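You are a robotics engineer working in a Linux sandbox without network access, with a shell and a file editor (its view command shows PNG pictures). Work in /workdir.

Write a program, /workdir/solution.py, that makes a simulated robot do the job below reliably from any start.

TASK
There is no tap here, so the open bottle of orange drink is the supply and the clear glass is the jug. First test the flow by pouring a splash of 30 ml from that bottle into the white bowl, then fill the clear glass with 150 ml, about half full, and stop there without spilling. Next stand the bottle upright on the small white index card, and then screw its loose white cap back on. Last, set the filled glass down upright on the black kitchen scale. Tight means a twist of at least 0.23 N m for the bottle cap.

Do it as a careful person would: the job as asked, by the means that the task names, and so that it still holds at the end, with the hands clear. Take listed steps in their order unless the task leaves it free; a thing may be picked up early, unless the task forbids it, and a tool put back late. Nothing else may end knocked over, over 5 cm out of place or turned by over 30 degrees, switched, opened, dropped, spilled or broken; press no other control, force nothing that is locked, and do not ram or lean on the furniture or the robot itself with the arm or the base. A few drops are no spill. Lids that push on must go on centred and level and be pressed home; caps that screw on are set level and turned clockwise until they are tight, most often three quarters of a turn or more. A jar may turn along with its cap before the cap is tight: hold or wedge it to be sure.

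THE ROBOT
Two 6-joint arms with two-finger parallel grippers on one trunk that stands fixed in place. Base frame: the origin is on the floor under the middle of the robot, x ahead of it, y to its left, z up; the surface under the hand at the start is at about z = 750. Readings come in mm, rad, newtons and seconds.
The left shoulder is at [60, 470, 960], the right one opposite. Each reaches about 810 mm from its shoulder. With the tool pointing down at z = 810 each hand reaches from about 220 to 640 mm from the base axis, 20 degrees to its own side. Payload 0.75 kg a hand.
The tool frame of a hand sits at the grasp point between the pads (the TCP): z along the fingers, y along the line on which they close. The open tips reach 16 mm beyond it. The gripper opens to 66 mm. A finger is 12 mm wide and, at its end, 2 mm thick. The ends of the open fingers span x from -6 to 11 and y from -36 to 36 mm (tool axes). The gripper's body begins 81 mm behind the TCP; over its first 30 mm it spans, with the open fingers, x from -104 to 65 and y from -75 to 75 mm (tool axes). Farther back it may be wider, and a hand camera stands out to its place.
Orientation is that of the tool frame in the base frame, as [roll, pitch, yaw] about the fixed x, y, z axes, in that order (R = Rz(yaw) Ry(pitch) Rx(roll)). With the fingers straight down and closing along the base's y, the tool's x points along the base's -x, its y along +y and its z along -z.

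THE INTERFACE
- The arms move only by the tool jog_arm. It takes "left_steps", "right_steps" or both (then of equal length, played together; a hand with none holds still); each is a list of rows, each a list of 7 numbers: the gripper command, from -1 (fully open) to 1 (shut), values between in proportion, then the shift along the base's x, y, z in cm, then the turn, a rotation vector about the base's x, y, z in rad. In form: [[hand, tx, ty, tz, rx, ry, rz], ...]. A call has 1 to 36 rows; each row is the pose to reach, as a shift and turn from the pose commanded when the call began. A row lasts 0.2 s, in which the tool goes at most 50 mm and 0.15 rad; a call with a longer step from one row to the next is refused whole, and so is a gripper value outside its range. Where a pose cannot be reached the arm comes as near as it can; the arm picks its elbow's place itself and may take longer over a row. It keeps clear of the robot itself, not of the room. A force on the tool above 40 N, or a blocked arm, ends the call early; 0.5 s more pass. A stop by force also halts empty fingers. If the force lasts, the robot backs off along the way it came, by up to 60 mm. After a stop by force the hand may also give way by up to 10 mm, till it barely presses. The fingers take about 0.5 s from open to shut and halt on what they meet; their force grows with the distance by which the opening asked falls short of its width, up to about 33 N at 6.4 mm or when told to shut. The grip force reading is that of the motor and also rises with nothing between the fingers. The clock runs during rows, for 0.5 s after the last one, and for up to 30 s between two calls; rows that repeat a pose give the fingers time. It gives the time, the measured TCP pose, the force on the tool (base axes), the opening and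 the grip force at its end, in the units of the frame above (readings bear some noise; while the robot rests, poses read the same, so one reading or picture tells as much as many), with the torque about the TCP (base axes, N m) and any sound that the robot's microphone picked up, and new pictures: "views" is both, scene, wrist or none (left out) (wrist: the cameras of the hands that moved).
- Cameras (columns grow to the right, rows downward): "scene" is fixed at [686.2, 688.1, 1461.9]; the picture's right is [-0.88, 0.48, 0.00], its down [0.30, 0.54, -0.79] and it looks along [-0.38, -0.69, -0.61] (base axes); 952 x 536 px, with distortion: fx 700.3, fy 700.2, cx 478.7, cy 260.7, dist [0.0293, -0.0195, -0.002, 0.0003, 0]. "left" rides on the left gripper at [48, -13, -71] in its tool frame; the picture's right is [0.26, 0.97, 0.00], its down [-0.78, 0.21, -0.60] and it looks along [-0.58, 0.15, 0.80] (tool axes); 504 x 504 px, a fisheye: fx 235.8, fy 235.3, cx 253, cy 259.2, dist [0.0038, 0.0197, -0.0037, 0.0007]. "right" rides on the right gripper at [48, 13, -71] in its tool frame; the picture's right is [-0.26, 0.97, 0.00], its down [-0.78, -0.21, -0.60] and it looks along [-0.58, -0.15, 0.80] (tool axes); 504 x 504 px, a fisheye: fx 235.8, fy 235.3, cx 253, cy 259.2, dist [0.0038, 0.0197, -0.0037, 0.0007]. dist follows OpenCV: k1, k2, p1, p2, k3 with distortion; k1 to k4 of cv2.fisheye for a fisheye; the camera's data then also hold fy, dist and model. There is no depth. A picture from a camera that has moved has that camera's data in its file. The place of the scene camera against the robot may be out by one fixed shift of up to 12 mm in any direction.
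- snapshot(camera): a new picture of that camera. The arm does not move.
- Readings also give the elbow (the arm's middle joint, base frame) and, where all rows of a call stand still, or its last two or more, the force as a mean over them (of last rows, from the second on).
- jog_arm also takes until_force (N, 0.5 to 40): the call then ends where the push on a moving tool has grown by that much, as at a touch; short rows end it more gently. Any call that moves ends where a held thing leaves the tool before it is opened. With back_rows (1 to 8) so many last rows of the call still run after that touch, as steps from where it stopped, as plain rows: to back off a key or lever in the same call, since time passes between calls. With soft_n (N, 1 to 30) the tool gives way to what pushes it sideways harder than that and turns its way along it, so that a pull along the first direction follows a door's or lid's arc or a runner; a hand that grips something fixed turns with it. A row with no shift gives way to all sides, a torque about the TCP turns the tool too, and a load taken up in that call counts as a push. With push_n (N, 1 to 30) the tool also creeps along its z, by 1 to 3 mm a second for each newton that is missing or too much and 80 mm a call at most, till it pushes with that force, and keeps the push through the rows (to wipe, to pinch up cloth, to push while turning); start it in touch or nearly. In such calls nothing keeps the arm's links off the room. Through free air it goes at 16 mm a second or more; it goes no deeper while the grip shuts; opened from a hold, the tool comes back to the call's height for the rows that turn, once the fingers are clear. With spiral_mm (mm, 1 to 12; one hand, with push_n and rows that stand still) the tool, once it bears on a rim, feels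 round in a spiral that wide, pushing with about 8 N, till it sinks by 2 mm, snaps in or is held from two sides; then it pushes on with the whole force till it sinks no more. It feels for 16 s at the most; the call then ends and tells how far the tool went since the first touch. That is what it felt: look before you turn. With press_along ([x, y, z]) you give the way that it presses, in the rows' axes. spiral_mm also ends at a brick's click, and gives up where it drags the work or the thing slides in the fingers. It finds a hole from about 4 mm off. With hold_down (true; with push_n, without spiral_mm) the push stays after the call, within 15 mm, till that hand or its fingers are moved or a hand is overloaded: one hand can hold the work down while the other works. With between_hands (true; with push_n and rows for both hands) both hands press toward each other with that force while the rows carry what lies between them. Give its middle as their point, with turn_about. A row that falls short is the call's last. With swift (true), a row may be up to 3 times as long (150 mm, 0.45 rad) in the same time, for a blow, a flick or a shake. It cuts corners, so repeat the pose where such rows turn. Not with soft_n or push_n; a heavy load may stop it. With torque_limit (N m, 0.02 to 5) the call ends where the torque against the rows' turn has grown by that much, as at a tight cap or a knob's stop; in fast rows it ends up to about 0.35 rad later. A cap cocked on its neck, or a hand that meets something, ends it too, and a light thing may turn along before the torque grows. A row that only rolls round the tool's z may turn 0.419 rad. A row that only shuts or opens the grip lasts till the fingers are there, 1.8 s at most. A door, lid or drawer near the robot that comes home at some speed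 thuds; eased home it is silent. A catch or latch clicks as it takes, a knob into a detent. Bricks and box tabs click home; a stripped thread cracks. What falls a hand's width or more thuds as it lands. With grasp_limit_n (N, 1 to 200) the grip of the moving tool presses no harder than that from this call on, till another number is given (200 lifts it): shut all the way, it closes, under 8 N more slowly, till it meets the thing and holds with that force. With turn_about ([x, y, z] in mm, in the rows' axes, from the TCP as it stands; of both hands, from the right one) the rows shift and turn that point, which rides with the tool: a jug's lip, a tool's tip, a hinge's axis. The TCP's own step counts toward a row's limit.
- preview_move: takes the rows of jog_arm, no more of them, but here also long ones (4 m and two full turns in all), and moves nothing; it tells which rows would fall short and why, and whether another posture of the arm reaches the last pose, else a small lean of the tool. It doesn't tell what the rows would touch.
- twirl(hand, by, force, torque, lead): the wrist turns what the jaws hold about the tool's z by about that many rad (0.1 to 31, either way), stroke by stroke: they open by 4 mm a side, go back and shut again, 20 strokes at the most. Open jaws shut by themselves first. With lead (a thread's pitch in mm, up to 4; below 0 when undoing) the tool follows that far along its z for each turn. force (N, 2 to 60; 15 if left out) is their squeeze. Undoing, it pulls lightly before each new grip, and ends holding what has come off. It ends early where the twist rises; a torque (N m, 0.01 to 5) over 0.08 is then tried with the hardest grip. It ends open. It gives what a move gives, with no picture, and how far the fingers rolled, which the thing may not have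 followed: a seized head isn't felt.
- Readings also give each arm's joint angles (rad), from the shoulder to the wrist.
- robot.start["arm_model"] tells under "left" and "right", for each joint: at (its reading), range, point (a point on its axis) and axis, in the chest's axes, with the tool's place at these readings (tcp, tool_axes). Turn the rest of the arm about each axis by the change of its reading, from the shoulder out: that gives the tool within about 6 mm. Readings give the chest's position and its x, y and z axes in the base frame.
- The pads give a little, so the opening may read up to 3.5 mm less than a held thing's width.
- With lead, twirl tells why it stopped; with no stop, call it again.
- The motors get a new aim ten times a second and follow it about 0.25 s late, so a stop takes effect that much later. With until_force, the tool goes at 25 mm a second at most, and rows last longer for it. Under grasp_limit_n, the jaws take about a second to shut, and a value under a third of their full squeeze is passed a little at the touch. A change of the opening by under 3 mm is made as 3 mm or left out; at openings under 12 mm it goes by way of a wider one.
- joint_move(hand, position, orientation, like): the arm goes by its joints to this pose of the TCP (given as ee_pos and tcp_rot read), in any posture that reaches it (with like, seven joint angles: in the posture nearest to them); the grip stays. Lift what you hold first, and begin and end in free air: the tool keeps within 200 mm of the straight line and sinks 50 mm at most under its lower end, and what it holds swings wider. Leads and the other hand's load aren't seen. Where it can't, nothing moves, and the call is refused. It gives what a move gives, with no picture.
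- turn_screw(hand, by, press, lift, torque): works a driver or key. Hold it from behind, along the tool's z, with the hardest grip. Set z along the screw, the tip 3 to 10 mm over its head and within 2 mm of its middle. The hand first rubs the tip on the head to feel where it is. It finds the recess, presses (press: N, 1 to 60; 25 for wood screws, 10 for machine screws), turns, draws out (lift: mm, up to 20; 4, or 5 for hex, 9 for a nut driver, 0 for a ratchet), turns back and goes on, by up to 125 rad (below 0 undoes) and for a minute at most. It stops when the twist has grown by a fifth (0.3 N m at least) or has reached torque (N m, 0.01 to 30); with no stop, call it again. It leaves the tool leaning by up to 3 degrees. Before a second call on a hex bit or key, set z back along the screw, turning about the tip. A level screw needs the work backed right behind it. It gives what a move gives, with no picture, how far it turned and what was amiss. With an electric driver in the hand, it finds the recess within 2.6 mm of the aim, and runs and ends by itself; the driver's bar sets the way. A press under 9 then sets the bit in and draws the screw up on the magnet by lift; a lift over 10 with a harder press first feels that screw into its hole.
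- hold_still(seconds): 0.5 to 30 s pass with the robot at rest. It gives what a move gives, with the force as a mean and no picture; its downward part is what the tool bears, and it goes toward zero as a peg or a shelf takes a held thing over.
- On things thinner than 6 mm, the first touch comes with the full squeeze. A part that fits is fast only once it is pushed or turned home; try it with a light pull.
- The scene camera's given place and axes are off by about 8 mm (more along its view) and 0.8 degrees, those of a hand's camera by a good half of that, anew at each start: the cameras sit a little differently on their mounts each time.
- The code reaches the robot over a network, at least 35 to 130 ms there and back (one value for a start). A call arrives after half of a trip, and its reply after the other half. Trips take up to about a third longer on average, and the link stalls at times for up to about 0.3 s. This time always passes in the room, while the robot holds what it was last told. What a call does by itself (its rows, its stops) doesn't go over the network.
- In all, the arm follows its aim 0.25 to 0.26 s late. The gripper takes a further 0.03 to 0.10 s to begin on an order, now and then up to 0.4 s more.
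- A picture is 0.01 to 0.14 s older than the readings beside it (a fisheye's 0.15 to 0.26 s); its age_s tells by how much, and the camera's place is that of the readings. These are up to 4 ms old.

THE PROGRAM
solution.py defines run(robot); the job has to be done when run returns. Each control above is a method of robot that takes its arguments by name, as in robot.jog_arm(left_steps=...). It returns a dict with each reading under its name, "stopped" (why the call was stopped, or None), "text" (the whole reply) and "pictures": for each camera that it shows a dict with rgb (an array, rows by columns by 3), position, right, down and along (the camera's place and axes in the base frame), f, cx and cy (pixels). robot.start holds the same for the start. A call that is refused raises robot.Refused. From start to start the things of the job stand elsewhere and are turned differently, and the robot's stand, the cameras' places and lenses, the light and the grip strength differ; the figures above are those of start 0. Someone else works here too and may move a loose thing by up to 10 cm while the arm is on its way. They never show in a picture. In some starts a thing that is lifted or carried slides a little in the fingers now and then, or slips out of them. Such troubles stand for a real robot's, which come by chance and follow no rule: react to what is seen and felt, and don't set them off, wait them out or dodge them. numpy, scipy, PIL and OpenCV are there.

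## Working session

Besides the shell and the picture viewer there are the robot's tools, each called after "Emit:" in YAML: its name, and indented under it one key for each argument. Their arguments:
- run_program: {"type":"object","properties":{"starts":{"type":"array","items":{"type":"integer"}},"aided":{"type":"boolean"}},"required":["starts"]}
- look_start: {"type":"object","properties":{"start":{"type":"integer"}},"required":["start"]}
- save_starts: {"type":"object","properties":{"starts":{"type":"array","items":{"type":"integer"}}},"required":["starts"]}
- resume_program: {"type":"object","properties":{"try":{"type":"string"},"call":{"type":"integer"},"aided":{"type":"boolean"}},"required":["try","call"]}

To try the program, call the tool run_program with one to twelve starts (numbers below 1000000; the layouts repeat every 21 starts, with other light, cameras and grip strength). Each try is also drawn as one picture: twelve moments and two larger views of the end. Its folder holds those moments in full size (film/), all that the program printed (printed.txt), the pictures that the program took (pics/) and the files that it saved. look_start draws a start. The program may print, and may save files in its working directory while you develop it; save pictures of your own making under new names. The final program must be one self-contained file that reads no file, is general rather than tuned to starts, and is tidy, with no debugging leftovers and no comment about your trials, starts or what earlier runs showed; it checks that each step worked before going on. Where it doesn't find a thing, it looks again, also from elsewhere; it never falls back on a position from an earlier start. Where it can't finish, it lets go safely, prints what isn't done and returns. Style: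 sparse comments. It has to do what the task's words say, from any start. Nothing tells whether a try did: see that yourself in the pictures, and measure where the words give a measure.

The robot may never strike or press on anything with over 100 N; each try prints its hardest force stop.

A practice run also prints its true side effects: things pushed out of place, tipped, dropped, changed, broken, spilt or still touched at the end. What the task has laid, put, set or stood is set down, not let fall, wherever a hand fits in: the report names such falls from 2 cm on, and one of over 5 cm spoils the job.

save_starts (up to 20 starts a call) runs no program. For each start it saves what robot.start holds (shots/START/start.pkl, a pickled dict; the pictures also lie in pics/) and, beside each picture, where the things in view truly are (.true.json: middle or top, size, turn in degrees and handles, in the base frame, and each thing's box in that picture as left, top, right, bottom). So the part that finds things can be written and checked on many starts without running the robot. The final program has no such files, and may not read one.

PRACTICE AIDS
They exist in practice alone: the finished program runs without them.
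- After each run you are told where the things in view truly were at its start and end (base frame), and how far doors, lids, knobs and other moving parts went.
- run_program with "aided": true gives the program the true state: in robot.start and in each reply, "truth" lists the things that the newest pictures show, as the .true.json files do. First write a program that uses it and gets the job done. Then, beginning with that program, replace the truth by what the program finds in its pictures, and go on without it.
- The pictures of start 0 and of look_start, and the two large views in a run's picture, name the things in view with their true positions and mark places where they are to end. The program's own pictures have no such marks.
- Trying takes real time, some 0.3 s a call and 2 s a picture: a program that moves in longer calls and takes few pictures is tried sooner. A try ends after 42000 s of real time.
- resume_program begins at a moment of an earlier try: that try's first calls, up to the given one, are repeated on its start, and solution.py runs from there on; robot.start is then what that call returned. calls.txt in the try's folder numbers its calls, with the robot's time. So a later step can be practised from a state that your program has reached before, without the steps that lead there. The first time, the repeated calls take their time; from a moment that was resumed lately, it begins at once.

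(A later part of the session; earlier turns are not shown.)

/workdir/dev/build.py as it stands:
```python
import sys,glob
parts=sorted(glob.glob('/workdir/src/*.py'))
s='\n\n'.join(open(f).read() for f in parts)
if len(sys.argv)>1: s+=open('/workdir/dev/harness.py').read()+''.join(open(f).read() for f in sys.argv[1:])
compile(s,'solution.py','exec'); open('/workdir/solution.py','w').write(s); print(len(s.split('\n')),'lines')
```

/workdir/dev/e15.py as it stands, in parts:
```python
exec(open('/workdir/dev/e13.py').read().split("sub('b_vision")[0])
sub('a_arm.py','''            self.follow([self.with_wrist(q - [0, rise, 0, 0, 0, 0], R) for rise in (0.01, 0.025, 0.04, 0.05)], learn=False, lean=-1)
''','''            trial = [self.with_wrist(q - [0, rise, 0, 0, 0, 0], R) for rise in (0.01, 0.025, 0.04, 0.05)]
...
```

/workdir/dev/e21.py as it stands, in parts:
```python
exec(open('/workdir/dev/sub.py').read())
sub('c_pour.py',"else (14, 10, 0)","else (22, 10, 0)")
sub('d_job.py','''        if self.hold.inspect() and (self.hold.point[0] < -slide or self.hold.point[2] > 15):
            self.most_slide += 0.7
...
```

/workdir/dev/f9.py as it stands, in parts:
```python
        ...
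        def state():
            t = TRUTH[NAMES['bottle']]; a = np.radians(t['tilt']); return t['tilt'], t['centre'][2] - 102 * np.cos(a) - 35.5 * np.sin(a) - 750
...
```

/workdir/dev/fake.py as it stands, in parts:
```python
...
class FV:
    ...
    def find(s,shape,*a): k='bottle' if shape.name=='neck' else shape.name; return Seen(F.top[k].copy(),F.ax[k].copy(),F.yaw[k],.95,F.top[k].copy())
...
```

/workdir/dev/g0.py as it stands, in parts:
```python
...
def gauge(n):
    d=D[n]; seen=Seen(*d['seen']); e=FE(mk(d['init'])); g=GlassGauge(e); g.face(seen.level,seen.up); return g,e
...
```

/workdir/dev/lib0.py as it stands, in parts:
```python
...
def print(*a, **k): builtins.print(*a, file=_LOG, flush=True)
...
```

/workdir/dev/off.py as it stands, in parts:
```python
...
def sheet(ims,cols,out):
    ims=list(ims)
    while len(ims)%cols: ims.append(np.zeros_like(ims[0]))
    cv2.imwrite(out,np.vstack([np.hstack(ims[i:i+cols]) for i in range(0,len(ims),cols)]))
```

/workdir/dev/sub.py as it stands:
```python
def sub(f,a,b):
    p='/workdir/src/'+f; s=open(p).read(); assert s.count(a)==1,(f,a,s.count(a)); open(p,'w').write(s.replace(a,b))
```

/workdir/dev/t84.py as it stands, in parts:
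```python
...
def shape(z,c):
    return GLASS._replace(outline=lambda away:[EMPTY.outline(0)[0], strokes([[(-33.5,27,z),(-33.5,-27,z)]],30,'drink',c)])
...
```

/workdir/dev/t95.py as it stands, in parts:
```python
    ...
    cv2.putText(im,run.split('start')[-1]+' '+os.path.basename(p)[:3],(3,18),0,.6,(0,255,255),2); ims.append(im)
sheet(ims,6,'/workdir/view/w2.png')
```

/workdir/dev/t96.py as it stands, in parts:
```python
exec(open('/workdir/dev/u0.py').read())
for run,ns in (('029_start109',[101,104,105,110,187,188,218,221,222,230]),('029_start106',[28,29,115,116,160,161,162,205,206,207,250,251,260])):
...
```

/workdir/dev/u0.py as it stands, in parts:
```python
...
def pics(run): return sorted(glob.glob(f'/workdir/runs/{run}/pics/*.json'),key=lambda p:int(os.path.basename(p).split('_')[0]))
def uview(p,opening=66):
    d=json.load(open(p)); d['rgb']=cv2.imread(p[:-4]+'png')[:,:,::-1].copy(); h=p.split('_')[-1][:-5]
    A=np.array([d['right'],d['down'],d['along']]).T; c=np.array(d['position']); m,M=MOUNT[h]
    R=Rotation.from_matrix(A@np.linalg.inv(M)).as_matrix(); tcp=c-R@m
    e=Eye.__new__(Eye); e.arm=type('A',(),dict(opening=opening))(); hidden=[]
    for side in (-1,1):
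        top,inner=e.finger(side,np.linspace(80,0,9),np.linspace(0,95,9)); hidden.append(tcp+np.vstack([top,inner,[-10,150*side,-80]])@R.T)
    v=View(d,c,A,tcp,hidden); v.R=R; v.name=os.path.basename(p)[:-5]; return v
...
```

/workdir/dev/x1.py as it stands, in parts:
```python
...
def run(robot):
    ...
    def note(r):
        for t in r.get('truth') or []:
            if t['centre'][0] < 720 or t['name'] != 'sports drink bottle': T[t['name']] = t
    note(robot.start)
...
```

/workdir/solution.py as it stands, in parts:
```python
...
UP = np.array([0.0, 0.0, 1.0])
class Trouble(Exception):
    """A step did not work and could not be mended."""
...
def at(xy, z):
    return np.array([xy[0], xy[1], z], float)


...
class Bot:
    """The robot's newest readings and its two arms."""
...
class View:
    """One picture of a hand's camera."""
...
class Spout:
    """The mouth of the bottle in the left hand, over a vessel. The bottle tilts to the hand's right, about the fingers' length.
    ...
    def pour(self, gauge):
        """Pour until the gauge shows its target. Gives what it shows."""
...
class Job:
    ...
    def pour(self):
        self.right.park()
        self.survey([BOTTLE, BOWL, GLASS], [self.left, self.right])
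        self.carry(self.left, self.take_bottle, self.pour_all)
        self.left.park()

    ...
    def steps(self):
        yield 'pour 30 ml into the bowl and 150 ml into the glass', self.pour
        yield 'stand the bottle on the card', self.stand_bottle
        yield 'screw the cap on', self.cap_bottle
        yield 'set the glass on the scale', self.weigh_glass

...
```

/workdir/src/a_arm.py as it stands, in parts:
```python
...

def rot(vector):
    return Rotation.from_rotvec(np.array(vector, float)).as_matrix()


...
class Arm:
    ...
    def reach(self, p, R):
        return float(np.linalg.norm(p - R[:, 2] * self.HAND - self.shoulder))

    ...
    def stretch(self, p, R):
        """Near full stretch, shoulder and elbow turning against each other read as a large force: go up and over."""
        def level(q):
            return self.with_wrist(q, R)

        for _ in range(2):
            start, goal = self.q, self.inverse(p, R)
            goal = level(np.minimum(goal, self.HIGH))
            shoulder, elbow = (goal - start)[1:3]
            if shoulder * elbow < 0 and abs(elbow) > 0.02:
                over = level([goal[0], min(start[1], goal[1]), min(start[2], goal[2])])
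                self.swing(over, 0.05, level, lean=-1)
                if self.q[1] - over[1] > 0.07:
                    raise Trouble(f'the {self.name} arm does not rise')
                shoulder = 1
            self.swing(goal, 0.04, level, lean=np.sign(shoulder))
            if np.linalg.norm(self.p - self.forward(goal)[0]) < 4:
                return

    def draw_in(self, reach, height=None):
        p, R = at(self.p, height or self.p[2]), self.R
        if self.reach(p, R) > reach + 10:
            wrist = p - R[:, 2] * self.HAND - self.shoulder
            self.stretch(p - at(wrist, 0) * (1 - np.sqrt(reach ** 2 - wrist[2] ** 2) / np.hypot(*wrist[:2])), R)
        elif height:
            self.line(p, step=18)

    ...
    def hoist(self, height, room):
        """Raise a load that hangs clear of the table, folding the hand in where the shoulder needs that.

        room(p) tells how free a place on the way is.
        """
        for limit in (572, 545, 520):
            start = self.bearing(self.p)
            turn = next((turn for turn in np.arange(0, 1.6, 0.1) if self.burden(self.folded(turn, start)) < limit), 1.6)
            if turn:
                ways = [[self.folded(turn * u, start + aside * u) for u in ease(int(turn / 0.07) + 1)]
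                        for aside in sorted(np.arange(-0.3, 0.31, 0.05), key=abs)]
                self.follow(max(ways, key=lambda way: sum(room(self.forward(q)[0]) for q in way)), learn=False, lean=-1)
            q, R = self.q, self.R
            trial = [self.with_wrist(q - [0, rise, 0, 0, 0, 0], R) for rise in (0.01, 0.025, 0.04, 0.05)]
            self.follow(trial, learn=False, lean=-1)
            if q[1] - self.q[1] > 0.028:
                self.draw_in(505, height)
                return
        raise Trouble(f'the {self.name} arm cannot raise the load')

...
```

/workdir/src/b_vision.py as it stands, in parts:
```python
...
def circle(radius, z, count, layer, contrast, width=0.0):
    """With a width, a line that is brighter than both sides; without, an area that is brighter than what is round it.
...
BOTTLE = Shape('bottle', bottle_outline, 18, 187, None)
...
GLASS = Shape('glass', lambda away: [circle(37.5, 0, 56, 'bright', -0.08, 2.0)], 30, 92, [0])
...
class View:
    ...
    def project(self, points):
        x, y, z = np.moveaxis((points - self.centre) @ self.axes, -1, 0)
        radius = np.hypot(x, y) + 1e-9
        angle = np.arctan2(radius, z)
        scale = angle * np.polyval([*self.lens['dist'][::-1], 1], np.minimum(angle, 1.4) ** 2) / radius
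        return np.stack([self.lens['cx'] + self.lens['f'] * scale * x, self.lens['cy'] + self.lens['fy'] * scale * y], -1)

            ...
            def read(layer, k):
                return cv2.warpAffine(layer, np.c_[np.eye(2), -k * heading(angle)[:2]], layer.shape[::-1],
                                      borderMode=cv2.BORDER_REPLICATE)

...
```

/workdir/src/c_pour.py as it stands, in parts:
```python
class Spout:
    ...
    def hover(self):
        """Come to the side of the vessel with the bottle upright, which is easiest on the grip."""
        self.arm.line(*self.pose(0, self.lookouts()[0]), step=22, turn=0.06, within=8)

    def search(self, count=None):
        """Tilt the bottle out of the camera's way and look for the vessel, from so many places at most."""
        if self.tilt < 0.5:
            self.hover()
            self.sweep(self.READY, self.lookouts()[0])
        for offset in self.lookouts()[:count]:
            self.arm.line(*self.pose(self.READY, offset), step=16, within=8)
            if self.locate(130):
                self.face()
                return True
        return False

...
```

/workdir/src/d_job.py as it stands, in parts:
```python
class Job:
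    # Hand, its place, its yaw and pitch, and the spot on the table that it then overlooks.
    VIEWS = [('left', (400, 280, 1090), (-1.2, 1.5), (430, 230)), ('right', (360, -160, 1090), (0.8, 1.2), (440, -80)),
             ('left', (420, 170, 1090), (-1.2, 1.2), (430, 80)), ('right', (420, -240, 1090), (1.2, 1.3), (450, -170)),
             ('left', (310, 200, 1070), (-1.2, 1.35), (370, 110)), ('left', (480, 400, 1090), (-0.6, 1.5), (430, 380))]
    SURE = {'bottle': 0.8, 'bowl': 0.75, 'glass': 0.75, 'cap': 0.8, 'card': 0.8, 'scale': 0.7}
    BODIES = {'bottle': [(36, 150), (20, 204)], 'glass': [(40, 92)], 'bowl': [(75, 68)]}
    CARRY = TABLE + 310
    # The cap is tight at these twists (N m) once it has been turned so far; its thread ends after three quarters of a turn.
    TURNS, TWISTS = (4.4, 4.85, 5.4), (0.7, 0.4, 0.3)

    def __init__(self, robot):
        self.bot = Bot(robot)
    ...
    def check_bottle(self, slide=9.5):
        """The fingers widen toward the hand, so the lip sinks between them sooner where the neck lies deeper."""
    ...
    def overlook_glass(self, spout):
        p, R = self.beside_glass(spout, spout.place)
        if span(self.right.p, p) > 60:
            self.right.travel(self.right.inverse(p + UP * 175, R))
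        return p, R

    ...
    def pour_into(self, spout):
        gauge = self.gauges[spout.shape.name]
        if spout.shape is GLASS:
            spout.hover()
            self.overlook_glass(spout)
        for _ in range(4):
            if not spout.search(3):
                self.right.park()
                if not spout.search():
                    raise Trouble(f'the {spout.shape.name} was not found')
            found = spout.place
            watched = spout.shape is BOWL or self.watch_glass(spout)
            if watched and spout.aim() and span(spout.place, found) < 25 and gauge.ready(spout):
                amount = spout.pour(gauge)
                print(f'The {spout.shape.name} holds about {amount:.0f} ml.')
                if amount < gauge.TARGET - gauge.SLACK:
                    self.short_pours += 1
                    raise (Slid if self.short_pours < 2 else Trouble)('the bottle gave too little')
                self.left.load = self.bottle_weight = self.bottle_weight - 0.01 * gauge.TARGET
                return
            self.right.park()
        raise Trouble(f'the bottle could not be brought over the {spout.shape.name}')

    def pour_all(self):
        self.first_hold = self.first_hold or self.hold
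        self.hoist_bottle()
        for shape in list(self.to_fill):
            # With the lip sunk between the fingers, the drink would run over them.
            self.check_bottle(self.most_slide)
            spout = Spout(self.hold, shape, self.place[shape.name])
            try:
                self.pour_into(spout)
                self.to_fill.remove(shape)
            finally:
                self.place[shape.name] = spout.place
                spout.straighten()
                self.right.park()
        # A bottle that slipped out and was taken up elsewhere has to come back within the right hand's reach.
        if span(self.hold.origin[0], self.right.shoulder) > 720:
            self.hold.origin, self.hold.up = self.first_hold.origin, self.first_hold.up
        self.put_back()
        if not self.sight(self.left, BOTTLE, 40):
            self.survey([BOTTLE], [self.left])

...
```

```bash
cd /workdir
cat > dev/t97.py <<'E'
exec(open('/workdir/dev/u0.py').read())
ims=[]
run='035_start117'
for p in pics(run):
    if int(os.path.basename(p).split('_')[0])>=40:
        v=uview(p); im=cv2.imread(p[:-4]+'png')
        u=v.project(np.array([322,440,937.])); cv2.circle(im,tuple(int(x) for x in u),8,(0,255,0),1)
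        s=v.find(BOTTLE,np.array([322,440,937.]),60) if 'left' in p else None
        print(v.name,np.round(v.centre),np.round(u),s and (round(s.score,2),np.round(s.level)))
        cv2.putText(im,v.name,(3,18),0,.6,(0,255,255),2); ims.append(im)
sheet(ims,3,'/workdir/view/w2.png')
E
python3 dev/t97.py; cat dev/fake.py | head -70
```

```text
040_right [ 300. -201. 1138.] [460. 251.] None
044_left [ 382.  233. 1135.] [ 390. -167.] None
046_right [ 384. -298. 1145.] [409. 312.] None
049_left [ 278.  254. 1123.] [465. -43.] None
051_left [ 367.  326. 1158.] [295. -33.] (np.float64(0.34), array([309., 430., 934.]))
054_left [ 427.  421. 1156.] [237. -22.] (np.float64(0.49), array([343., 430., 917.]))
# perfect stand-in (kinematics + fake vision) for offline checks; run from tmp/
exec(open('/workdir/solution.py').read())
import json,glob,sys
def things(n):
    out={}
    for m in (n,(n+21)%42):
      for f in glob.glob(f'/workdir/shots/{m}/pics/*.true.json'):
        for t in json.load(open(f))['things']:
            if t['centre'][0]<720: out.setdefault(t['name'],t)
    return out
HALF=dict(bottle=85,cap=7.5,card=1,bowl=34,glass=46,scale=9)
class Fake:
    Refused=KeyError
    def __init__(s,n):
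        s.start=pickle.load(open(f'/workdir/shots/{n}/start.pkl','rb')); T=things(n); b=Bot(s); s.arms=dict(left=b.left,right=b.right)
        s.top={k:np.array(T[v]['centre'],float)+UP*HALF[k] for k,v in NAMES.items()}; s.yaw={k:np.radians(T[v]['yaw']) for k,v in NAMES.items()}; s.ax={k:UP for k in NAMES}
        s.q={h:a.q for h,a in s.arms.items()}; s.cmd={h:a.forward(a.q)[:2] for h,a in s.arms.items()}; s.t=0; s.w=dict(left=66.,right=66.); s.att={}; s.turn=0; s.worst={}; s.start['truth']=s.rep()['truth']; s.said=set()
    def rep(s,stop=None):
        r={'t':s.t,'stopped':stop,'text':'','truth':[dict(name=v,centre=(s.top[k]-s.ax[k]*HALF[k]).tolist(),yaw=np.degrees(s.yaw[k]),tilt=0,foot_top_z=0) for k,v in NAMES.items()]}
        for h,q in s.q.items(): r.update({f'{h}_joint angles':np.insert(q,2,0),f'{h}_grip_width':s.w[h],f'{h}_ft_force':[0,0,0],f'{h}_wrist_torque':np.array([0,0,.05+.45*(s.turn>4.71)])*(1 if h=='right' else -1)})
        return r
    def say(s,*a):
        if a[:3] not in s.said: s.said.add(a[:3]); print('  !!',*a,[f.name for f in traceback.extract_stack() if f.name not in ('g','say','to','jog_arm','call','_logged','send','_lsend','follow','<module>','go','carry')])
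    def to(s,h,p,R):
        a=s.arms[h]; q=a.inverse(p,R)+[0,.025,.006,0,.003,0]; q=q+a.yielding(q,a.load); p,R,_=a.forward(q)
        tip=p+R@[11,0,16]
        if tip[2]<752 and s.w[h]<5:
            q=a.inverse(p+UP*(752-tip[2]),R); p,R,_=a.forward(q)
            if getattr(s,'tip',None) is not None: s.top['card']=s.top['card']+at(tip-s.tip,0)
            s.tip=tip
        else: s.tip=None
        if h in s.att:
            k,pt,ax=s.att[h]; c=p+R@pt; c0=s.top[k]
            floor={'bottle':937+18*(span(c,s.top['scale'])<80),'glass':842+18*(span(c,s.top['scale'])<80),'cap':s.top['bottle'][2]+(23 if span(c,s.top['bottle'])<2.5 or c0[2]<s.top['bottle'][2]+30 else 32) if span(c,s.top['bottle'])<20 else 765}[k]
            if c[2]<floor and (R@ax)[2]>.9: q=a.inverse(p+UP*(floor-c[2]),R); p,R,_=a.forward(q)
            s.top[k],s.ax[k]=p+R@pt,R@ax
            if k=='bottle':
                if (s.top[k]-187*s.ax[k])[0]<222 or span(p+R@[-104,0,-96],a.shoulder)<130: s.say(TAG[0],'stand',round((s.top[k]-187*s.ax[k])[0]),round(span(p+R@[-104,0,-96],a.shoulder)))
                for o,r,z in (('glass',40,842),('bowl',75,818),('scale',120,768)):
                    for d in range(0,190,20):
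                        c=s.top[k]-s.ax[k]*d; rr=18 if d<10 else 36; e=s.ax[k][2]
                        if span(c,s.top[o])<r+rr and c[2]-rr*np.sqrt(max(1-e*e,0))-7*e<z+3 and (o!='scale' or TAG[0] not in ('put_back','take_bottle','onto_card','weigh')): s.say(TAG[0],'bottle near',o,c.round())
        if np.abs(q-s.q[h]).max()>.6 or np.any(q<a.LOW-.05) or np.any(q>a.HIGH+.05) or a.reach(p,R)>(596 if h=='left' and p[1]<0 else 570): s.say(TAG[0],h,'range',q.round(2),np.abs(q-s.q[h]).max().round(2),round(a.reach(p,R)))
        s.q[h]=q; held=s.att.get(h,[0])[0]
        gaps=[(round(a.room(p,R,s.top[k],r,z)),k[:2]) for k,r,z in (('bottle',36,905),('glass',40,842),('bowl',75,818)) if k!=held and not (k=='glass' and 'glass' in TAG[0] or k=='glass' and TAG[0]=='onto_scale' or k=='bottle' and h=='left' and span(p,s.top[k])<70)]
        o=s.arms['left' if h=='right' else 'right']; po,Ro,_=o.forward(s.q[o.name]); gaps.append((round(a.room_to(p,R,po,Ro)),'hands'))
        s.worst[TAG[0]]=min(s.worst.get(TAG[0],(999,'')),*gaps)
    def grip(s,h,g):
        p,R,_=s.arms[h].forward(s.q[h]); w=33*(1-g)
        for k,width,near in (('cap',40,np.linalg.norm(s.top['cap']-p)<20),('bottle',34.8,np.linalg.norm(s.top['bottle']-p)<14),('cone',52,np.linalg.norm(s.top['bottle']-p)<45 and h=='left'),('glass',2,abs(span(s.top['glass'],p)-38)<10 and p[2]<s.top['glass'][2])):
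            if h in s.att: k=s.att[h][0]; width=s.w[h]; near=True
            if near and w<width:
                s.w[h]=width
                if h not in s.att and k!='cone': s.att[h]=k,R.T@(s.top[k]-p),R.T@s.ax[k]
                return
        s.w[h]=w; s.att.pop(h,None)
    def joint_move(s,hand,position,orientation,like): s.cmd[hand]=np.array(position),Rotation.from_euler('xyz',orientation).as_matrix(); s.to(hand,*s.cmd[hand]); return s.rep()
    def jog_arm(s,**a):
        for h in s.q:
            p0,R0=s.cmd[h]
            for r in a.get(h+'_steps',[]):
                s.grip(h,r[0]); last=s.cmd[h][1]; s.cmd[h]=p0+10*np.array(r[1:4]),rot(r[4:])@R0; s.to(h,*s.cmd[h]); s.t+=.2
                if TAG[0]=='tighten_cap' and h in s.att: s.turn-=rotvec(s.cmd[h][1]@last.T)[2]
        s.t+=.5; return s.rep()
    def snapshot(s,camera): return s.rep()
    def hold_still(s,seconds): s.t+=seconds; return s.rep()
class FV:
    def hide(s,*a): return s
    def whiteness(s,*a): return 200
    def find(s,shape,*a): k='bottle' if shape.name=='neck' else shape.name; return Seen(F.top[k].copy(),F.ax[k].copy(),F.yaw[k],.95,F.top[k].copy())
```

View /workdir/view/w2.png

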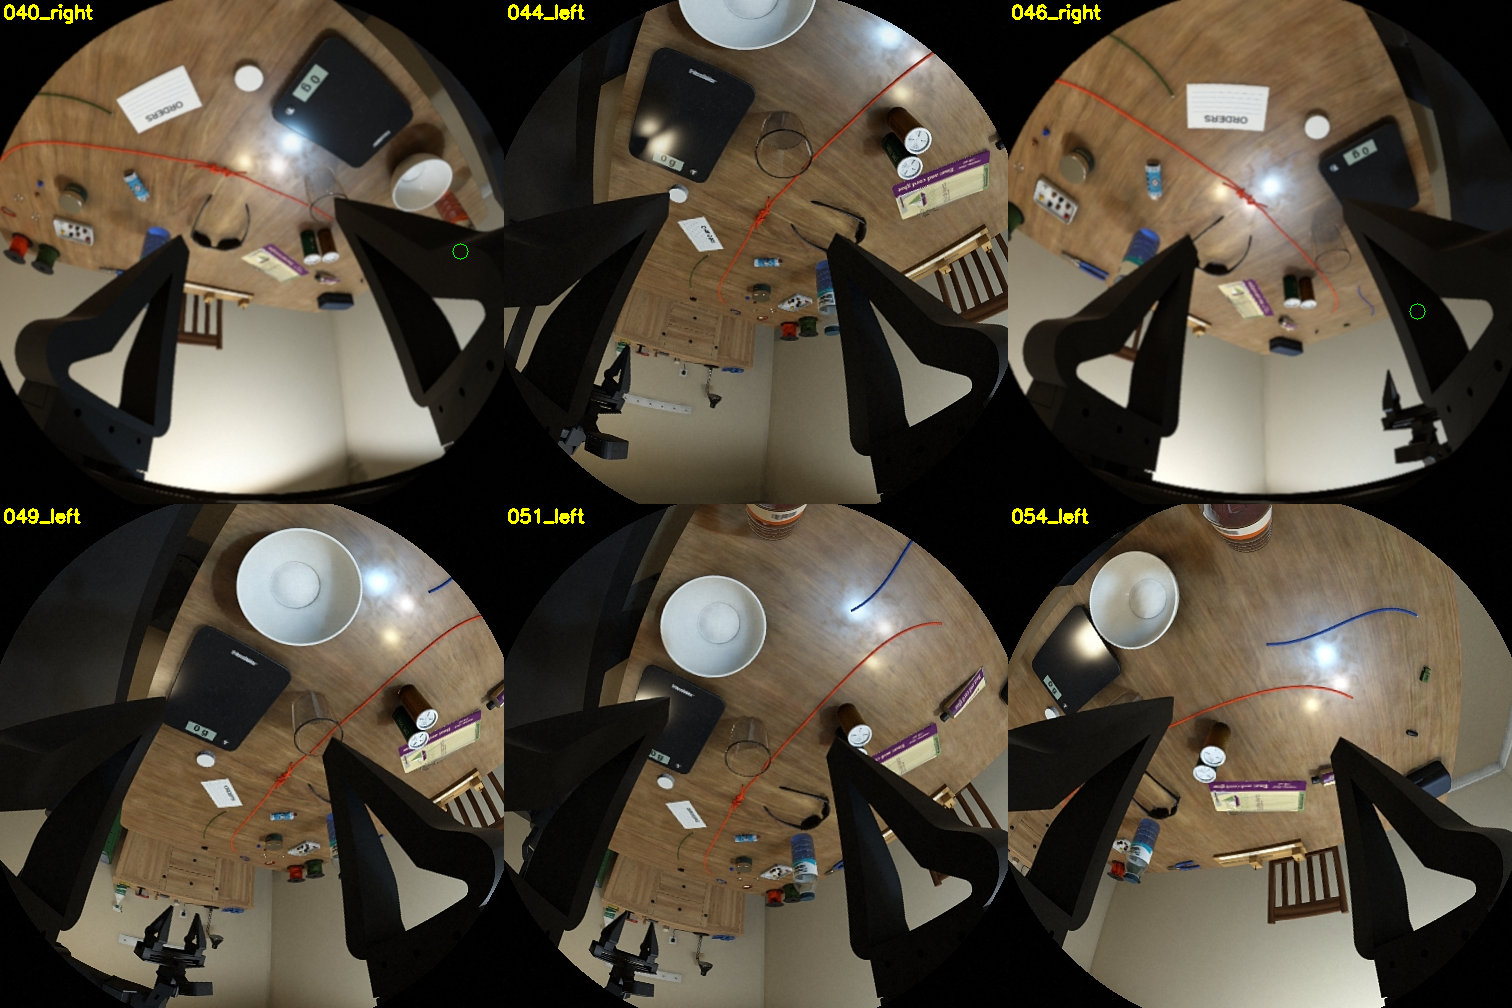

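```bash
cd /workdir; tail -n +71 dev/fake.py; cat dev/f12.py | head -30; ls -t tmp | head -5; cat > dev/e22.py <<'E'
exec(open('/workdir/dev/sub.py').read())
sub('c_pour.py','''        if self.tilt < 0.5:
            self.hover()
            self.sweep''','''        if self.tilt < 0.5:
            self.sweep''')
sub('d_job.py','''        if spout.shape is GLASS:
            spout.hover()
            self.overlook_glass(spout)
''','''        spout.hover()
        if spout.shape is GLASS:
            self.overlook_glass(spout)
        self.check_bottle(self.most_slide)
''')
sub('d_job.py','''            # With the lip sunk between the fingers, the drink would run over them.
''','''            # With the lip sunk between the fingers, the drink would run over them or the tilted bottle lever out.
''')
sub('d_job.py','''(-0.6, 1.5), (430, 380))]''','''(-0.6, 1.5), (430, 380)),
             ('left', (380, 200, 1090), (1.5, 1.35), (370, 450))]''')
E
python3 dev/e22.py; diff -r src old/src_35
```

```text
    refine=polish=held=find
Eye.look=lambda s:FV()
import os
if os.path.exists('/workdir/dev/fakepour.py'): exec(open('/workdir/dev/fakepour.py').read())
for n in map(int,sys.argv[1:]):
    F=Fake(n); TRUTH.clear(); _truth(F.start)
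    try: go(F)
    except Exception as x: print('EXC',repr(x)[:90],[f.name for f in traceback.extract_tb(x.__traceback__)][-3:])
    print(n,round(F.t),'turn %.2f'%F.turn,*[f'{k[:8]}:{v[0]}{v[1]}' for k,v in F.worst.items() if v[0]<14])
# pictures of staged tilts, and of a neck that levers as the squeeze is lowered
def go(robot):
    j = Job(robot); JOB[:] = [j]; arm = j.left
    j.right.park(); j.survey([BOTTLE, BOWL, GLASS], [j.left, j.right])
    def use():
        j.hoist_bottle(); hold = j.hold; hold.inspect()
        sp = Spout(hold, BOWL, j.place['bowl'])
        try:
            sp.hover(); TAG[0] = 'REF'; hold.inspect(); off = sp.lookouts()[0]
            log('REF', len(NCALL) - 1, *hold.point, *hold.axis, 'N', float(arm.read('grip_force')), told('bottle')); w0 = arm.opening
            def lag(): return np.degrees(sp.tilt) - TRUTH[NAMES['bottle']]['tilt']
            def note(tag):
                TAG[0] = tag; hold.eye.look(); log(tag, len(NCALL) - 1, np.degrees(sp.tilt), lag(), 'g', arm.opening - w0, float(arm.read('grip_force')))
            l0 = None
            for tilt in np.arange(0.35, stop[0] + .01, 0.1):
                sp.sweep(tilt, off); note('ST'); l0 = lag() if l0 is None else l0
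                if lag() - l0 > 6: break
            else:
                l0 = lag()
                for limit in range(22, 5, -1):
                    arm.grip = 1.0
                    arm.bot.call('jog_arm', left_steps=[[1, 0, 0, 0, 0, 0, 0]] * 2, grasp_limit_n=limit)
                    if lag() - l0 > 2.5: note('LV'); break
                arm.bot.call('jog_arm', left_steps=[[1, 0, 0, 0, 0, 0, 0]] * 2, grasp_limit_n=200); note('LV')
        finally:
            sp.straighten()
        j.put_back()
    for stop in ([1.15], [0.85], [1.05]):
        j.carry(arm, j.take_bottle, use)
def run(robot): watched(go, robot, 25)
calls.pkl
log.txt
capped.pkl
a.txt
g4.pkl
diff -r src/c_pour.py old/src_35/c_pour.py
83a84
>             self.hover()
diff -r src/d_job.py old/src_35/d_job.py
5,6c5
<              ('left', (310, 200, 1070), (-1.2, 1.35), (370, 110)), ('left', (480, 400, 1090), (-0.6, 1.5), (430, 380)),
<              ('left', (380, 200, 1090), (1.5, 1.35), (370, 450))]
---
>              ('left', (310, 200, 1070), (-1.2, 1.35), (370, 110)), ('left', (480, 400, 1090), (-0.6, 1.5), (430, 380))]
242d240
<         spout.hover()
243a242
>             spout.hover()
245d243
<         self.check_bottle(self.most_slide)
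268c266
<             # With the lip sunk between the fingers, the drink would run over them or the tilted bottle lever out.
---
>             # With the lip sunk between the fingers, the drink would run over them.
```

```bash
cd /workdir; cat > dev/f14.py <<'E'
import os
def _wrap(cls, name):
    f = getattr(cls, name)
    def g(self, *a, **k):
        old = TAG[0]; TAG[0] = name
        try: return f(self, *a, **k)
        finally: TAG[0] = old
    setattr(cls, name, g)
for _n in ('survey', 'take_bottle', 'hoist_bottle', 'put_back', 'stand_bottle', 'onto_card', 'take_cap', 'hold_bottle', 'seat_cap', 'tighten_cap', 'take_glass', 'onto_scale', 'weigh_glass', 'pour', 'hands_off', 'cap_bottle', 'watch_glass', 'overlook_glass', 'draw_card'):
    _wrap(Job, _n)
_srch = Spout.search; _KEEP = []
def _dropping(self, *a):
    if F not in _KEEP and os.environ.get('DROP'):
        _KEEP.append(F); F.att.pop('left'); F.w['left'] = 0.; F.top['bottle'] = at(F.top['bowl'] + [*eval(os.environ['DROP']), 0], 937); F.ax['bottle'] = UP
        print('drop', F.top['bottle'].round(), end=' ')
    return _srch(self, *a)
Spout.search = _dropping
def go(robot):
    j = Job(robot)
    for name, step in j.steps(): step()
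E
python3 dev/build.py dev/f14.py; cp solution.py tmp/fk.py; cp old/sol35.py solution.py; sed 's#/workdir/solution.py#/workdir/tmp/fk.py#' dev/fake.py > dev/fake2.py; cd tmp; for d in "-16,188" "-42,152" "-20,116"; do echo "== $d"; DROP=$d timeout 200 python3 ../dev/fake2.py 12 15 8 4 0 2 2>&1 | grep -v "^The\|^Looking" | cut -c1-210; done
```

```text
1703 lines
== -16,188
drop [322. 440. 937.] Looking for the bottle, as the left hand lost what it held.
[28, 155] wet s 28 12 569 turn 4.76 pour:4gl
drop [400. 538. 937.] Looking for the bottle, as the left hand lost what it held.
[29, 149] wet s 28 15 511 turn 4.76 pour:10gl seat_cap:10hands
drop [375. 508. 937.] Looking for the bottle, as the left hand lost what it held.
[28, 150] wet s 28 8 542 turn 4.76 pour:10gl
drop [458. 400. 937.] Looking for the bottle, as the left hand lost what it held.
[28, 155] wet s 28 4 573 turn 4.76 pour:3gl
drop [368. 494. 937.] Looking for the bottle, as the left hand lost what it held.
[29, 155] wet s 28 0 543 turn 4.77 pour:4gl
drop [331. 535. 937.] Looking for the bottle, as the left hand lost what it held.
  !! pour stand 224 130 ['pour', 'pour_all', 'pour_into', '_dropping', 'search', 'sweep', '_j']
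[30, 149] wet s 29 2 526 turn 4.76 pour:10gl
== -42,152
drop [296. 404. 937.] Looking for the bottle, as the left hand lost what it held.
[27, 149] wet s 27 12 568 turn 4.76 pour:10gl
drop [374. 502. 937.] Looking for the bottle, as the left hand lost what it held.
[28, 149] wet s 27 15 510 turn 4.76 pour:10gl seat_cap:10hands
drop [349. 472. 937.] Looking for the bottle, as the left hand lost what it held.
[29, 155] wet s 28 8 541 turn 4.76 pour:3gl
drop [432. 364. 937.] Looking for the bottle, as the left hand lost what it held.
[27, 150] wet s 27 4 572 turn 4.76 pour:10gl
drop [342. 458. 937.] Looking for the bottle, as the left hand lost what it held.
[29, 155] wet s 28 0 543 turn 4.77 pour:4gl
drop [305. 499. 937.] Looking for the bottle, as the left hand lost what it held.
  !! pour stand 224 129 ['pour', 'pour_all', 'pour_into', '_dropping', 'search', 'sweep', '_j']
[26, 155] wet s 27 2 524 turn 4.76 pour:6gl
== -20,116
drop [318. 368. 937.] Looking for the bottle, as the left hand lost what it held.
[29, 155] wet s 29 12 569 turn 4.76 pour:4gl
drop [396. 466. 937.] Looking for the bottle, as the left hand lost what it held.
[27, 155] wet s 28 15 510 turn 4.76 pour:5gl seat_cap:10hands
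drop [371. 436. 937.] Looking for the bottle, as the left hand lost what it held.
[24, 152] wet s 28 8 546 turn 4.76 pour:6gl
drop [454. 328. 937.] Looking for the bottle, as the left hand lost what it held.
[28, 155] wet s 29 4 572 turn 4.76 pour:3gl
drop [364. 422. 937.] Looking for the bottle, as the left hand lost what it held.
[25, 152] wet s 28 0 549 turn 4.77 pour:7gl
drop [327. 463. 937.] Looking for the bottle, as the left hand lost what it held.
  !! pour stand 224 130 ['pour', 'pour_all', 'pour_into', '_dropping', 'search', 'sweep', '_j']
[29, 154] wet s 29 2 526 turn 4.76 pour:5gl
```

```bash
cd /workdir; python3 dev/build.py; cp solution.py old/sol40.py; cp -r src old/src_40; cat > dev/x2.py <<'E'


_job = run
def run(robot):
    if 'truth' not in robot.start:
        return _job(robot)
    out = open('log.txt', 'w')
    T = {}
    def note(r):
        for t in r.get('truth') or []:
            if t['centre'][0] < 720 or t['name'] != 'sports drink bottle': T[t['name']] = t
    note(robot.start)
    call = Bot.call
    def logged(self, control, **a):
        r = call(self, control, **a); note(r)
        if r.get('stopped'): log('STOP', r['stopped'][:70])
        return r
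    Bot.call = logged
    j = Job(robot)
    def log(*a): print(round(j.bot.state['t']), *[np.round(x, 1) if isinstance(x, np.ndarray) else round(x, 2) if isinstance(x, float) else x for x in a], file=out, flush=True)
    b = lambda: ([round(v) for v in T['sports drink bottle']['centre']], T['sports drink bottle'].get('tilt'))
    import sys
    check = Job.check_bottle
    def lcheck(self, *a):
        try: check(self, *a)
        finally: log('check', sys._getframe(1).f_code.co_name, self.hold.point, self.left.opening)
    Job.check_bottle = lcheck
    init = Trouble.__init__
    def linit(self, *a): log('TROUBLE', type(self).__name__, *a, *b()); init(self, *a)
    Trouble.__init__ = linit
    find = View.find
    def lfind(self, shape, near, radius):
        s = find(self, shape, near, radius)
        if shape.name == 'bottle' and j.hold and radius > 100: log('  find', radius, *([s.score, s.level] if s else []))
        return s
    View.find = lfind
    def dry(self, gauge): log('DRY', self.shape.name, *b()); return gauge.TARGET
    Spout.pour = dry
    try:
        j.pour(); log('DONE', *b())
    except Exception as t:
        log('ERR', repr(t))
E
cat old/sol40.py dev/x2.py > solution.py; python3 -m py_compile solution.py
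```

```text
1650 lines
```

Emit:
run_program:
  starts: [8,109,117,120]
  aided: true

```text
start 8: the program ran to its end; ended at 301 s after 166 calls; force stops 0; side effects: none; picture: runs/040_start8/film.png
truly, at the start (base frame, mm): sports drink bottle middle [499.0, -95.0, 852.0], turned 1.0 degrees; cereal bowl middle [391.0, 320.0, 784.0], turned -108.0 degrees; tumbler middle [497.0, 17.0, 796.0], turned 162.0 degrees; index card middle [480.0, -200.0, 751.0], turned -90.0 degrees; kitchen scale middle [333.0, 32.0, 759.0], turned -4.0 degrees; bottle cap middle [380.0, -140.0, 757.0], turned -90.0 degrees; kitchen scale tare button middle [382.0, -58.0, 769.0], slid to -0.0 (shut 0.0, open 2.0); shaker lid middle [627.0, 235.0, 831.0], turned -52.0 degrees; pepper dial middle [626.0, 236.0, 830.0], turned to 90.0 degrees (shut 0.0, open 90.0); paracord middle [580.0, 153.0, 753.0]; shaker lid middle [656.0, 198.0, 831.0], turned -70.0 degrees; salt dial middle [657.0, 198.0, 830.0], turned to 0.0 degrees (shut 0.0, open 90.0); pepper shaker middle [627.0, 235.0, 791.0], turned -52.0 degrees; salt shaker middle [656.0, 198.0, 791.0], turned -70.0 degrees
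truly, at the end (base frame, mm): sports drink bottle middle [500.0, -99.0, 852.0], turned -11.0 degrees; cereal bowl middle [393.0, 311.0, 784.0], turned -105.0 degrees; tumbler middle [497.0, 17.0, 796.0], turned 162.0 degrees; index card middle [480.0, -200.0, 751.0], turned -90.0 degrees; kitchen scale middle [333.0, 32.0, 759.0], turned -4.0 degrees; paracord offcut middle [521.0, -456.0, 752.0]; paracord offcut middle [516.0, 526.0, 752.0]; shaker lid middle [627.0, 235.0, 831.0], turned -52.0 degrees; pepper dial middle [626.0, 236.0, 830.0], turned to 90.0 degrees (shut 0.0, open 90.0); paracord middle [603.0, -315.0, 753.0]; pepper shaker middle [627.0, 235.0, 791.0], turned -52.0 degrees; shaker lid middle [656.0, 198.0, 831.0], turned -70.0 degrees; salt dial middle [657.0, 198.0, 830.0], turned to 0.0 degrees (shut 0.0, open 90.0); candle lid middle [750.0, -400.0, 791.0], turned -90.0 degrees
truly, parts that move: kitchen scale tare button slides from 0 (shut) to 2 (open) mm: -0 at the start, -0 to -0 on the way, -0 at the end; pepper dial turns from 0 (shut) to 90 (open) degrees: 90 at the start, 90 to 90 on the way, 90 at the end; salt dial turns from 0 (shut) to 90 (open) degrees: 0 at the start, 0 to 0 on the way, 0 at the end; black plunger slides from 0 (shut) to 4 (open) mm: -0 at the start, -0 to -0 on the way, -0 at the end; left sunglasses arm turns from 0 (shut) to 82 (open) degrees: -0 at the start, -0 to -0 on the way, -0 at the end; right sunglasses arm turns from 0 (shut) to 90 (open) degrees: 0 at the start, 0 to 0 on the way, 0 at the end; gas lever slides from 0 (shut) to 3 (open) mm: -0 at the start, -0 to -0 on the way, -0 at the end; spark wheel turns from 0 (shut) to 360 (open) degrees: 0 at the start, 0 to 0 on the way, 0 at the end
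Looking for the bottle, as the left hand lost what it held.
The bowl holds about 30 ml.
Gripping anew, as the bottle has slid.
The glass holds about 150 ml.

start 109: the program ran to its end; ended at 50 s after 30 calls; force stops 3, the hardest at 40 N; side effects: orange drink is still touched; picture: runs/040_start109/film.png
truly, at the start (base frame, mm): sports drink bottle middle [561.0, -68.0, 852.0], turned 3.0 degrees; cereal bowl middle [474.0, 212.0, 784.0], turned -2.0 degrees; tumbler middle [552.0, 79.0, 796.0], turned -87.0 degrees; index card middle [545.0, -216.0, 751.0], turned 93.0 degrees; kitchen scale middle [365.0, 20.0, 759.0], turned -90.0 degrees; bottle cap middle [430.0, -140.0, 757.0], turned -90.0 degrees; kitchen scale tare button middle [279.0, -35.0, 769.0], slid to -0.0 (shut 0.0, open 2.0)
truly, at the end (base frame, mm): sports drink bottle middle [364.0, 124.0, 956.0], turned 80.0 degrees; cereal bowl middle [474.0, 212.0, 784.0], turned -2.0 degrees; tumbler middle [552.0, 79.0, 796.0], turned -87.0 degrees; index card middle [545.0, -216.0, 751.0], turned 93.0 degrees; kitchen scale middle [365.0, 20.0, 759.0], turned -90.0 degrees; kitchen scale tare button middle [279.0, -35.0, 769.0], slid to -0.0 (shut 0.0, open 2.0); paracord offcut middle [571.0, -456.0, 752.0]; shaker lid middle [677.0, 235.0, 831.0], turned -52.0 degrees; pepper dial middle [676.0, 236.0, 830.0], turned to 90.0 degrees (shut 0.0, open 90.0); bottle cap middle [430.0, -140.0, 757.0], turned -90.0 degrees; paracord middle [630.0, 153.0, 753.0]; shaker lid middle [706.0, 198.0, 831.0], turned -70.0 degrees; salt dial middle [707.0, 198.0, 830.0], turned to 0.0 degrees (shut 0.0, open 90.0); pepper shaker middle [677.0, 235.0, 791.0], turned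 -52.0 degrees; paracord middle [653.0, -315.0, 753.0]; salt shaker middle [706.0, 198.0, 791.0], turned -70.0 degrees
truly, parts that move: kitchen scale tare button slides from 0 (shut) to 2 (open) mm: -0 at the start, -0 to -0 on the way, -0 at the end; pepper dial turns from 0 (shut) to 90 (open) degrees: 90 at the start, 90 to 90 on the way, 90 at the end; salt dial turns from 0 (shut) to 90 (open) degrees: 0 at the start, 0 to 0 on the way, 0 at the end; left sunglasses arm turns from 0 (shut) to 82 (open) degrees: -0 at the start, -0 to -0 on the way, -0 at the end; right sunglasses arm turns from 0 (shut) to 90 (open) degrees: 0 at the start, 0 to 0 on the way, 0 at the end; spark wheel turns from 0 (shut) to 360 (open) degrees: 0 at the start, 0 to 0 on the way, 0 at the end

start 117: the program ran to its end; ended at 213 s after 149 calls; force stops 0; side effects: none; picture: runs/040_start117/film.png
truly, at the start (base frame, mm): sports drink bottle middle [481.0, -28.0, 852.0], turned -91.0 degrees; cereal bowl middle [338.0, 252.0, 784.0], turned 100.0 degrees; tumbler middle [490.0, 94.0, 796.0], turned 102.0 degrees; index card middle [476.0, -255.0, 751.0], turned -44.0 degrees; kitchen scale middle [337.0, 27.0, 759.0], turned 0.0 degrees; kitchen scale tare button middle [392.0, -59.0, 769.0], slid to -0.0 (shut 0.0, open 2.0); bottle cap middle [380.0, -140.0, 757.0], turned -90.0 degrees; shaker lid middle [627.0, 235.0, 831.0], turned -52.0 degrees; pepper dial middle [626.0, 236.0, 830.0], turned to 90.0 degrees (shut 0.0, open 90.0); paracord middle [580.0, 153.0, 753.0]; shaker lid middle [656.0, 198.0, 831.0], turned -70.0 degrees; salt dial middle [657.0, 198.0, 830.0], turned to 0.0 degrees (shut 0.0, open 90.0); pepper shaker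 middle [627.0, 235.0, 791.0], turned -52.0 degrees; salt shaker middle [656.0, 198.0, 791.0], turned -70.0 degrees
truly, at the end (base frame, mm): sports drink bottle middle [480.0, -20.0, 852.0], turned -95.0 degrees; cereal bowl middle [338.0, 252.0, 784.0], turned 100.0 degrees; tumbler middle [490.0, 94.0, 796.0], turned 103.0 degrees; index card middle [476.0, -255.0, 751.0], turned -44.0 degrees; kitchen scale middle [337.0, 27.0, 759.0], turned 0.0 degrees; paracord offcut middle [521.0, -456.0, 752.0]; paracord offcut middle [516.0, 526.0, 752.0]; paracord middle [603.0, -315.0, 753.0]; pepper shaker middle [627.0, 235.0, 791.0], turned -52.0 degrees; shaker lid middle [656.0, 198.0, 831.0], turned -70.0 degrees; salt dial middle [657.0, 198.0, 830.0], turned to 0.0 degrees (shut 0.0, open 90.0); candle lid middle [750.0, -400.0, 791.0], turned -90.0 degrees; salt shaker middle [656.0, 198.0, 791.0], turned -70.0 degrees; cord lock middle [585.0, -669.0, 756.0], turned -75.0 degrees
truly, parts that move: kitchen scale tare button slides from 0 (shut) to 2 (open) mm: -0 at the start, -0 to -0 on the way, -0 at the end; pepper dial turns from 0 (shut) to 90 (open) degrees: 90 at the start, 90 to 90 on the way, 90 at the end; salt dial turns from 0 (shut) to 90 (open) degrees: 0 at the start, 0 to 0 on the way, 0 at the end; left sunglasses arm turns from 0 (shut) to 82 (open) degrees: -0 at the start, -0 to -0 on the way, -0 at the end; right sunglasses arm turns from 0 (shut) to 90 (open) degrees: 0 at the start, 0 to 0 on the way, 0 at the end; gas lever slides from 0 (shut) to 3 (open) mm: -0 at the start, -0 to -0 on the way, -0 at the end
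Gripping anew, as the bottle has slid.
The bowl holds about 30 ml.
Gripping anew, as the bottle has slid.
The glass holds about 150 ml.

start 120: the program ran to its end; ended at 202 s after 136 calls; force stops 0; side effects: none; picture: runs/040_start120/film.png
truly, at the start (base frame, mm): sports drink bottle middle [510.0, 10.0, 852.0], turned -90.0 degrees; cereal bowl middle [416.0, 350.0, 784.0], turned 176.0 degrees; tumbler middle [506.0, 189.0, 796.0], turned 76.0 degrees; index card middle [480.0, -100.0, 751.0], turned -90.0 degrees; kitchen scale middle [315.0, 120.0, 759.0], turned -90.0 degrees; black plunger middle [574.0, -572.0, 756.0], slid to -0.0 (shut 0.0, open 4.0); cord lock middle [585.0, -569.0, 756.0], turned -75.0 degrees; kitchen scale tare button middle [229.0, 65.0, 769.0], slid to -0.0 (shut 0.0, open 2.0); bottle cap middle [380.0, -40.0, 757.0], turned -90.0 degrees
truly, at the end (base frame, mm): sports drink bottle middle [512.0, 23.0, 852.0], turned -93.0 degrees; cereal bowl middle [416.0, 350.0, 784.0], turned 176.0 degrees; tumbler middle [506.0, 189.0, 796.0], turned 76.0 degrees; index card middle [480.0, -100.0, 751.0], turned -90.0 degrees; kitchen scale middle [315.0, 120.0, 759.0], turned -90.0 degrees; shaker lid middle [627.0, 335.0, 831.0], turned -52.0 degrees; pepper dial middle [626.0, 336.0, 830.0], turned to 90.0 degrees (shut 0.0, open 90.0); shaker lid middle [656.0, 298.0, 831.0], turned -70.0 degrees; salt dial middle [657.0, 298.0, 830.0], turned to 0.0 degrees (shut 0.0, open 90.0); paracord offcut middle [521.0, -356.0, 752.0]; pepper shaker middle [627.0, 335.0, 791.0], turned -52.0 degrees; black plunger middle [574.0, -572.0, 756.0], slid to -0.0 (shut 0.0, open 4.0); cord lock middle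 [585.0, -569.0, 756.0], turned -75.0 degrees; salt shaker middle [656.0, 298.0, 791.0], turned -70.0 degrees; paracord offcut middle [516.0, 626.0, 752.0]; paracord middle [580.0, 253.0, 753.0]
truly, parts that move: black plunger slides from 0 (shut) to 4 (open) mm: -0 at the start, -0 to -0 on the way, -0 at the end; kitchen scale tare button slides from 0 (shut) to 2 (open) mm: -0 at the start, -0 to -0 on the way, -0 at the end; pepper dial turns from 0 (shut) to 90 (open) degrees: 90 at the start, 90 to 90 on the way, 90 at the end; salt dial turns from 0 (shut) to 90 (open) degrees: 0 at the start, 0 to 0 on the way, 0 at the end; left sunglasses arm turns from 0 (shut) to 82 (open) degrees: -0 at the start, -0 to -0 on the way, -0 at the end; right sunglasses arm turns from 0 (shut) to 90 (open) degrees: 0 at the start, 0 to 0 on the way, 0 at the end; gas lever slides from 0 (shut) to 3 (open) mm: -0 at the start, -0 to -0 on the way, -0 at the end
The bowl holds about 30 ml.
Gripping anew, as the bottle has turned in the fingers.
The glass holds about 150 ml.
```

```bash
cd /workdir; cp old/sol35.py solution.py; for d in runs/040_*; do echo "# $d"; cat $d/log.txt; done
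```

```text
# runs/040_start109
33 check take_bottle [-4.5  0.5 10.2] 35.1
35 STOP stopped in row 7 (left hand): the force on the tool passed its limit a
38 STOP stopped in row 5 (left hand): the force on the tool passed its limit a
41 STOP stopped in row 7 (left hand): the force on the tool passed its limit a
50 TROUBLE Trouble the left arm does not rise [364, 124, 956] 6
50 ERR Trouble('the left arm does not rise')
# runs/040_start117
29 check take_bottle [-3.2  0.5  8. ] 34.7
37 check hoist_bottle [-4.3  0.9  9.6] 34.7
37 check pour_all [-4.2  0.8  9.4] 34.7
41 TROUBLE Slid the bottle has slid [323, 330, 979] 4
41 check pour_into [-6.8  0.5  8.5] 34.6
67   find 130 0.88 [476.8 -35.7 939.1]
76 check take_bottle [-3.   0.8  7.7] 34.7
80 check hoist_bottle [-3.8  0.4  8.5] 34.7
80 check pour_all [-3.7  0.3  8.6] 34.7
85 check pour_into [-3.7  0.4  8.7] 34.7
98 DRY bowl [339, 349, 918] 70
104 TROUBLE Slid the bottle has slid [332, 258, 946] 5
104 check pour_all [-7.4  0.8  8.8] 34.6
127   find 130 0.88 [476.8 -29.3 939.1]
139 check take_bottle [-3.5  0.2  9.7] 34.7
142 check hoist_bottle [-3.9  0.5 10. ] 34.7
142 check pour_all [-4.1  0.5 10.4] 34.7
151 check pour_into [-3.4  0.6  9.6] 34.7
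174 DRY glass [533, 183, 923] 64
213 DONE [480, -20, 852] 0
# runs/040_start120
29 check take_bottle [-3.8  0.5  8.9] 34.6
32 check hoist_bottle [-3.6  0.5  8.4] 34.6
32 check pour_all [-4.   0.7  8.8] 34.6
38 check pour_into [-4.7  1.   9.6] 34.6
57 DRY bowl [385, 447, 918] 67
63 check pour_all [-3.5  0.9  8.1] 34.6
71 check pour_into [-3.6  1.2  8.5] 34.6
77 TROUBLE Slid the bottle has turned in the fingers [474, 358, 938] 67
109   find 130 0.84 [519.3  20.3 933.6]
123 check take_bottle [-4.1  0.5  9.9] 34.6
126 check hoist_bottle [-3.6  0.7  8.9] 34.6
126 check pour_all [-3.1  0.5  8.3] 34.6
136 check pour_into [-3.5  1.   8.9] 34.6
161 DRY glass [537, 288, 933] 67
202 DONE [512, 23, 852] 0
# runs/040_start8
37 check take_bottle [-4.   0.4  8.4] 35.0
49 check hoist_bottle [-5.3  1.  10.2] 35.0
49 check pour_all [-5.4  1.3 10.3] 35.0
54 check pour_into [-5.1  1.   9.7] 35.0
59 STOP stopped in row 1 (left hand): the held thing left the tool; the comman
59 TROUBLE Lost the left hand lost what it held [371, 458, 854] 4
68   find 260 0.6 [564.   82.  943.4]
73   find 260 0.64 [563.3  63.  922.1]
85   find 260 0.54 [632.8 205.1 925.7]
89   find 260 0.52 [605.7 235.8 928.2]
93   find 260 0.53 [553.9 -47.4 933.2]
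97   find 260 0.78 [368.1 462.3 931.1]
106   find 260 0.75 [363.7 458.6 931.5]
124   find 130 0.82 [369.3 462.7 933.6]
136 check take_bottle [-5.2  0.6  8.1] 34.7
140 check hoist_bottle [-4.8  0.7  7.7] 34.7
140 check pour_all [-5.   0.6  7.8] 34.7
142 check pour_into [-3.5  0.   5.7] 34.7
152 DRY bowl [356, 413, 910] 62
158 TROUBLE Slid the bottle has slid [376, 325, 957] 1
158 check pour_all [-6.3  0.8  7.5] 34.7
184   find 130 0.8 [370.4 465.3 934.2]
195 check take_bottle [-4.8  0.8  9.9] 34.7
198 check hoist_bottle [-4.6  0.7  9.6] 34.7
198 check pour_all [-4.6  0.7  9.7] 34.7
210 check pour_into [-3.8  0.5  8.2] 34.7
232 DRY glass [550, 109, 929] 65
279   find 260 0.33 [310.6 255.1 949.5]
286   find 260 0.45 [595.7 286.  942.6]
291   find 260 0.61 [491.1 -67.7 935.7]
295   find 260 0.88 [ 502.4 -110.5  932.6]
301 DONE [500, -99, 852] 0
```

```bash
cd /workdir; cat > dev/e23.py <<'E'
exec(open('/workdir/dev/sub.py').read())
sub('a_arm.py','''def rot(vector):''','''class Stalled(Trouble):
    """The shoulder is too weak to raise the arm at this reach."""


def rot(vector):''')
sub('a_arm.py',"raise Trouble(f'the {self.name} arm does not rise')","raise Stalled(f'the {self.name} arm does not rise')")
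sub('a_arm.py','''                self.draw_in(505, height)
                return
''','''                with suppress(Stalled):
                    return self.draw_in(505, height)
''')
E
python3 dev/e23.py; python3 dev/build.py; cp solution.py old/sol41.py; cp -r src old/src_41; cat old/sol41.py dev/x2.py > solution.py; python3 -m py_compile solution.py
```

```text
1654 lines
```

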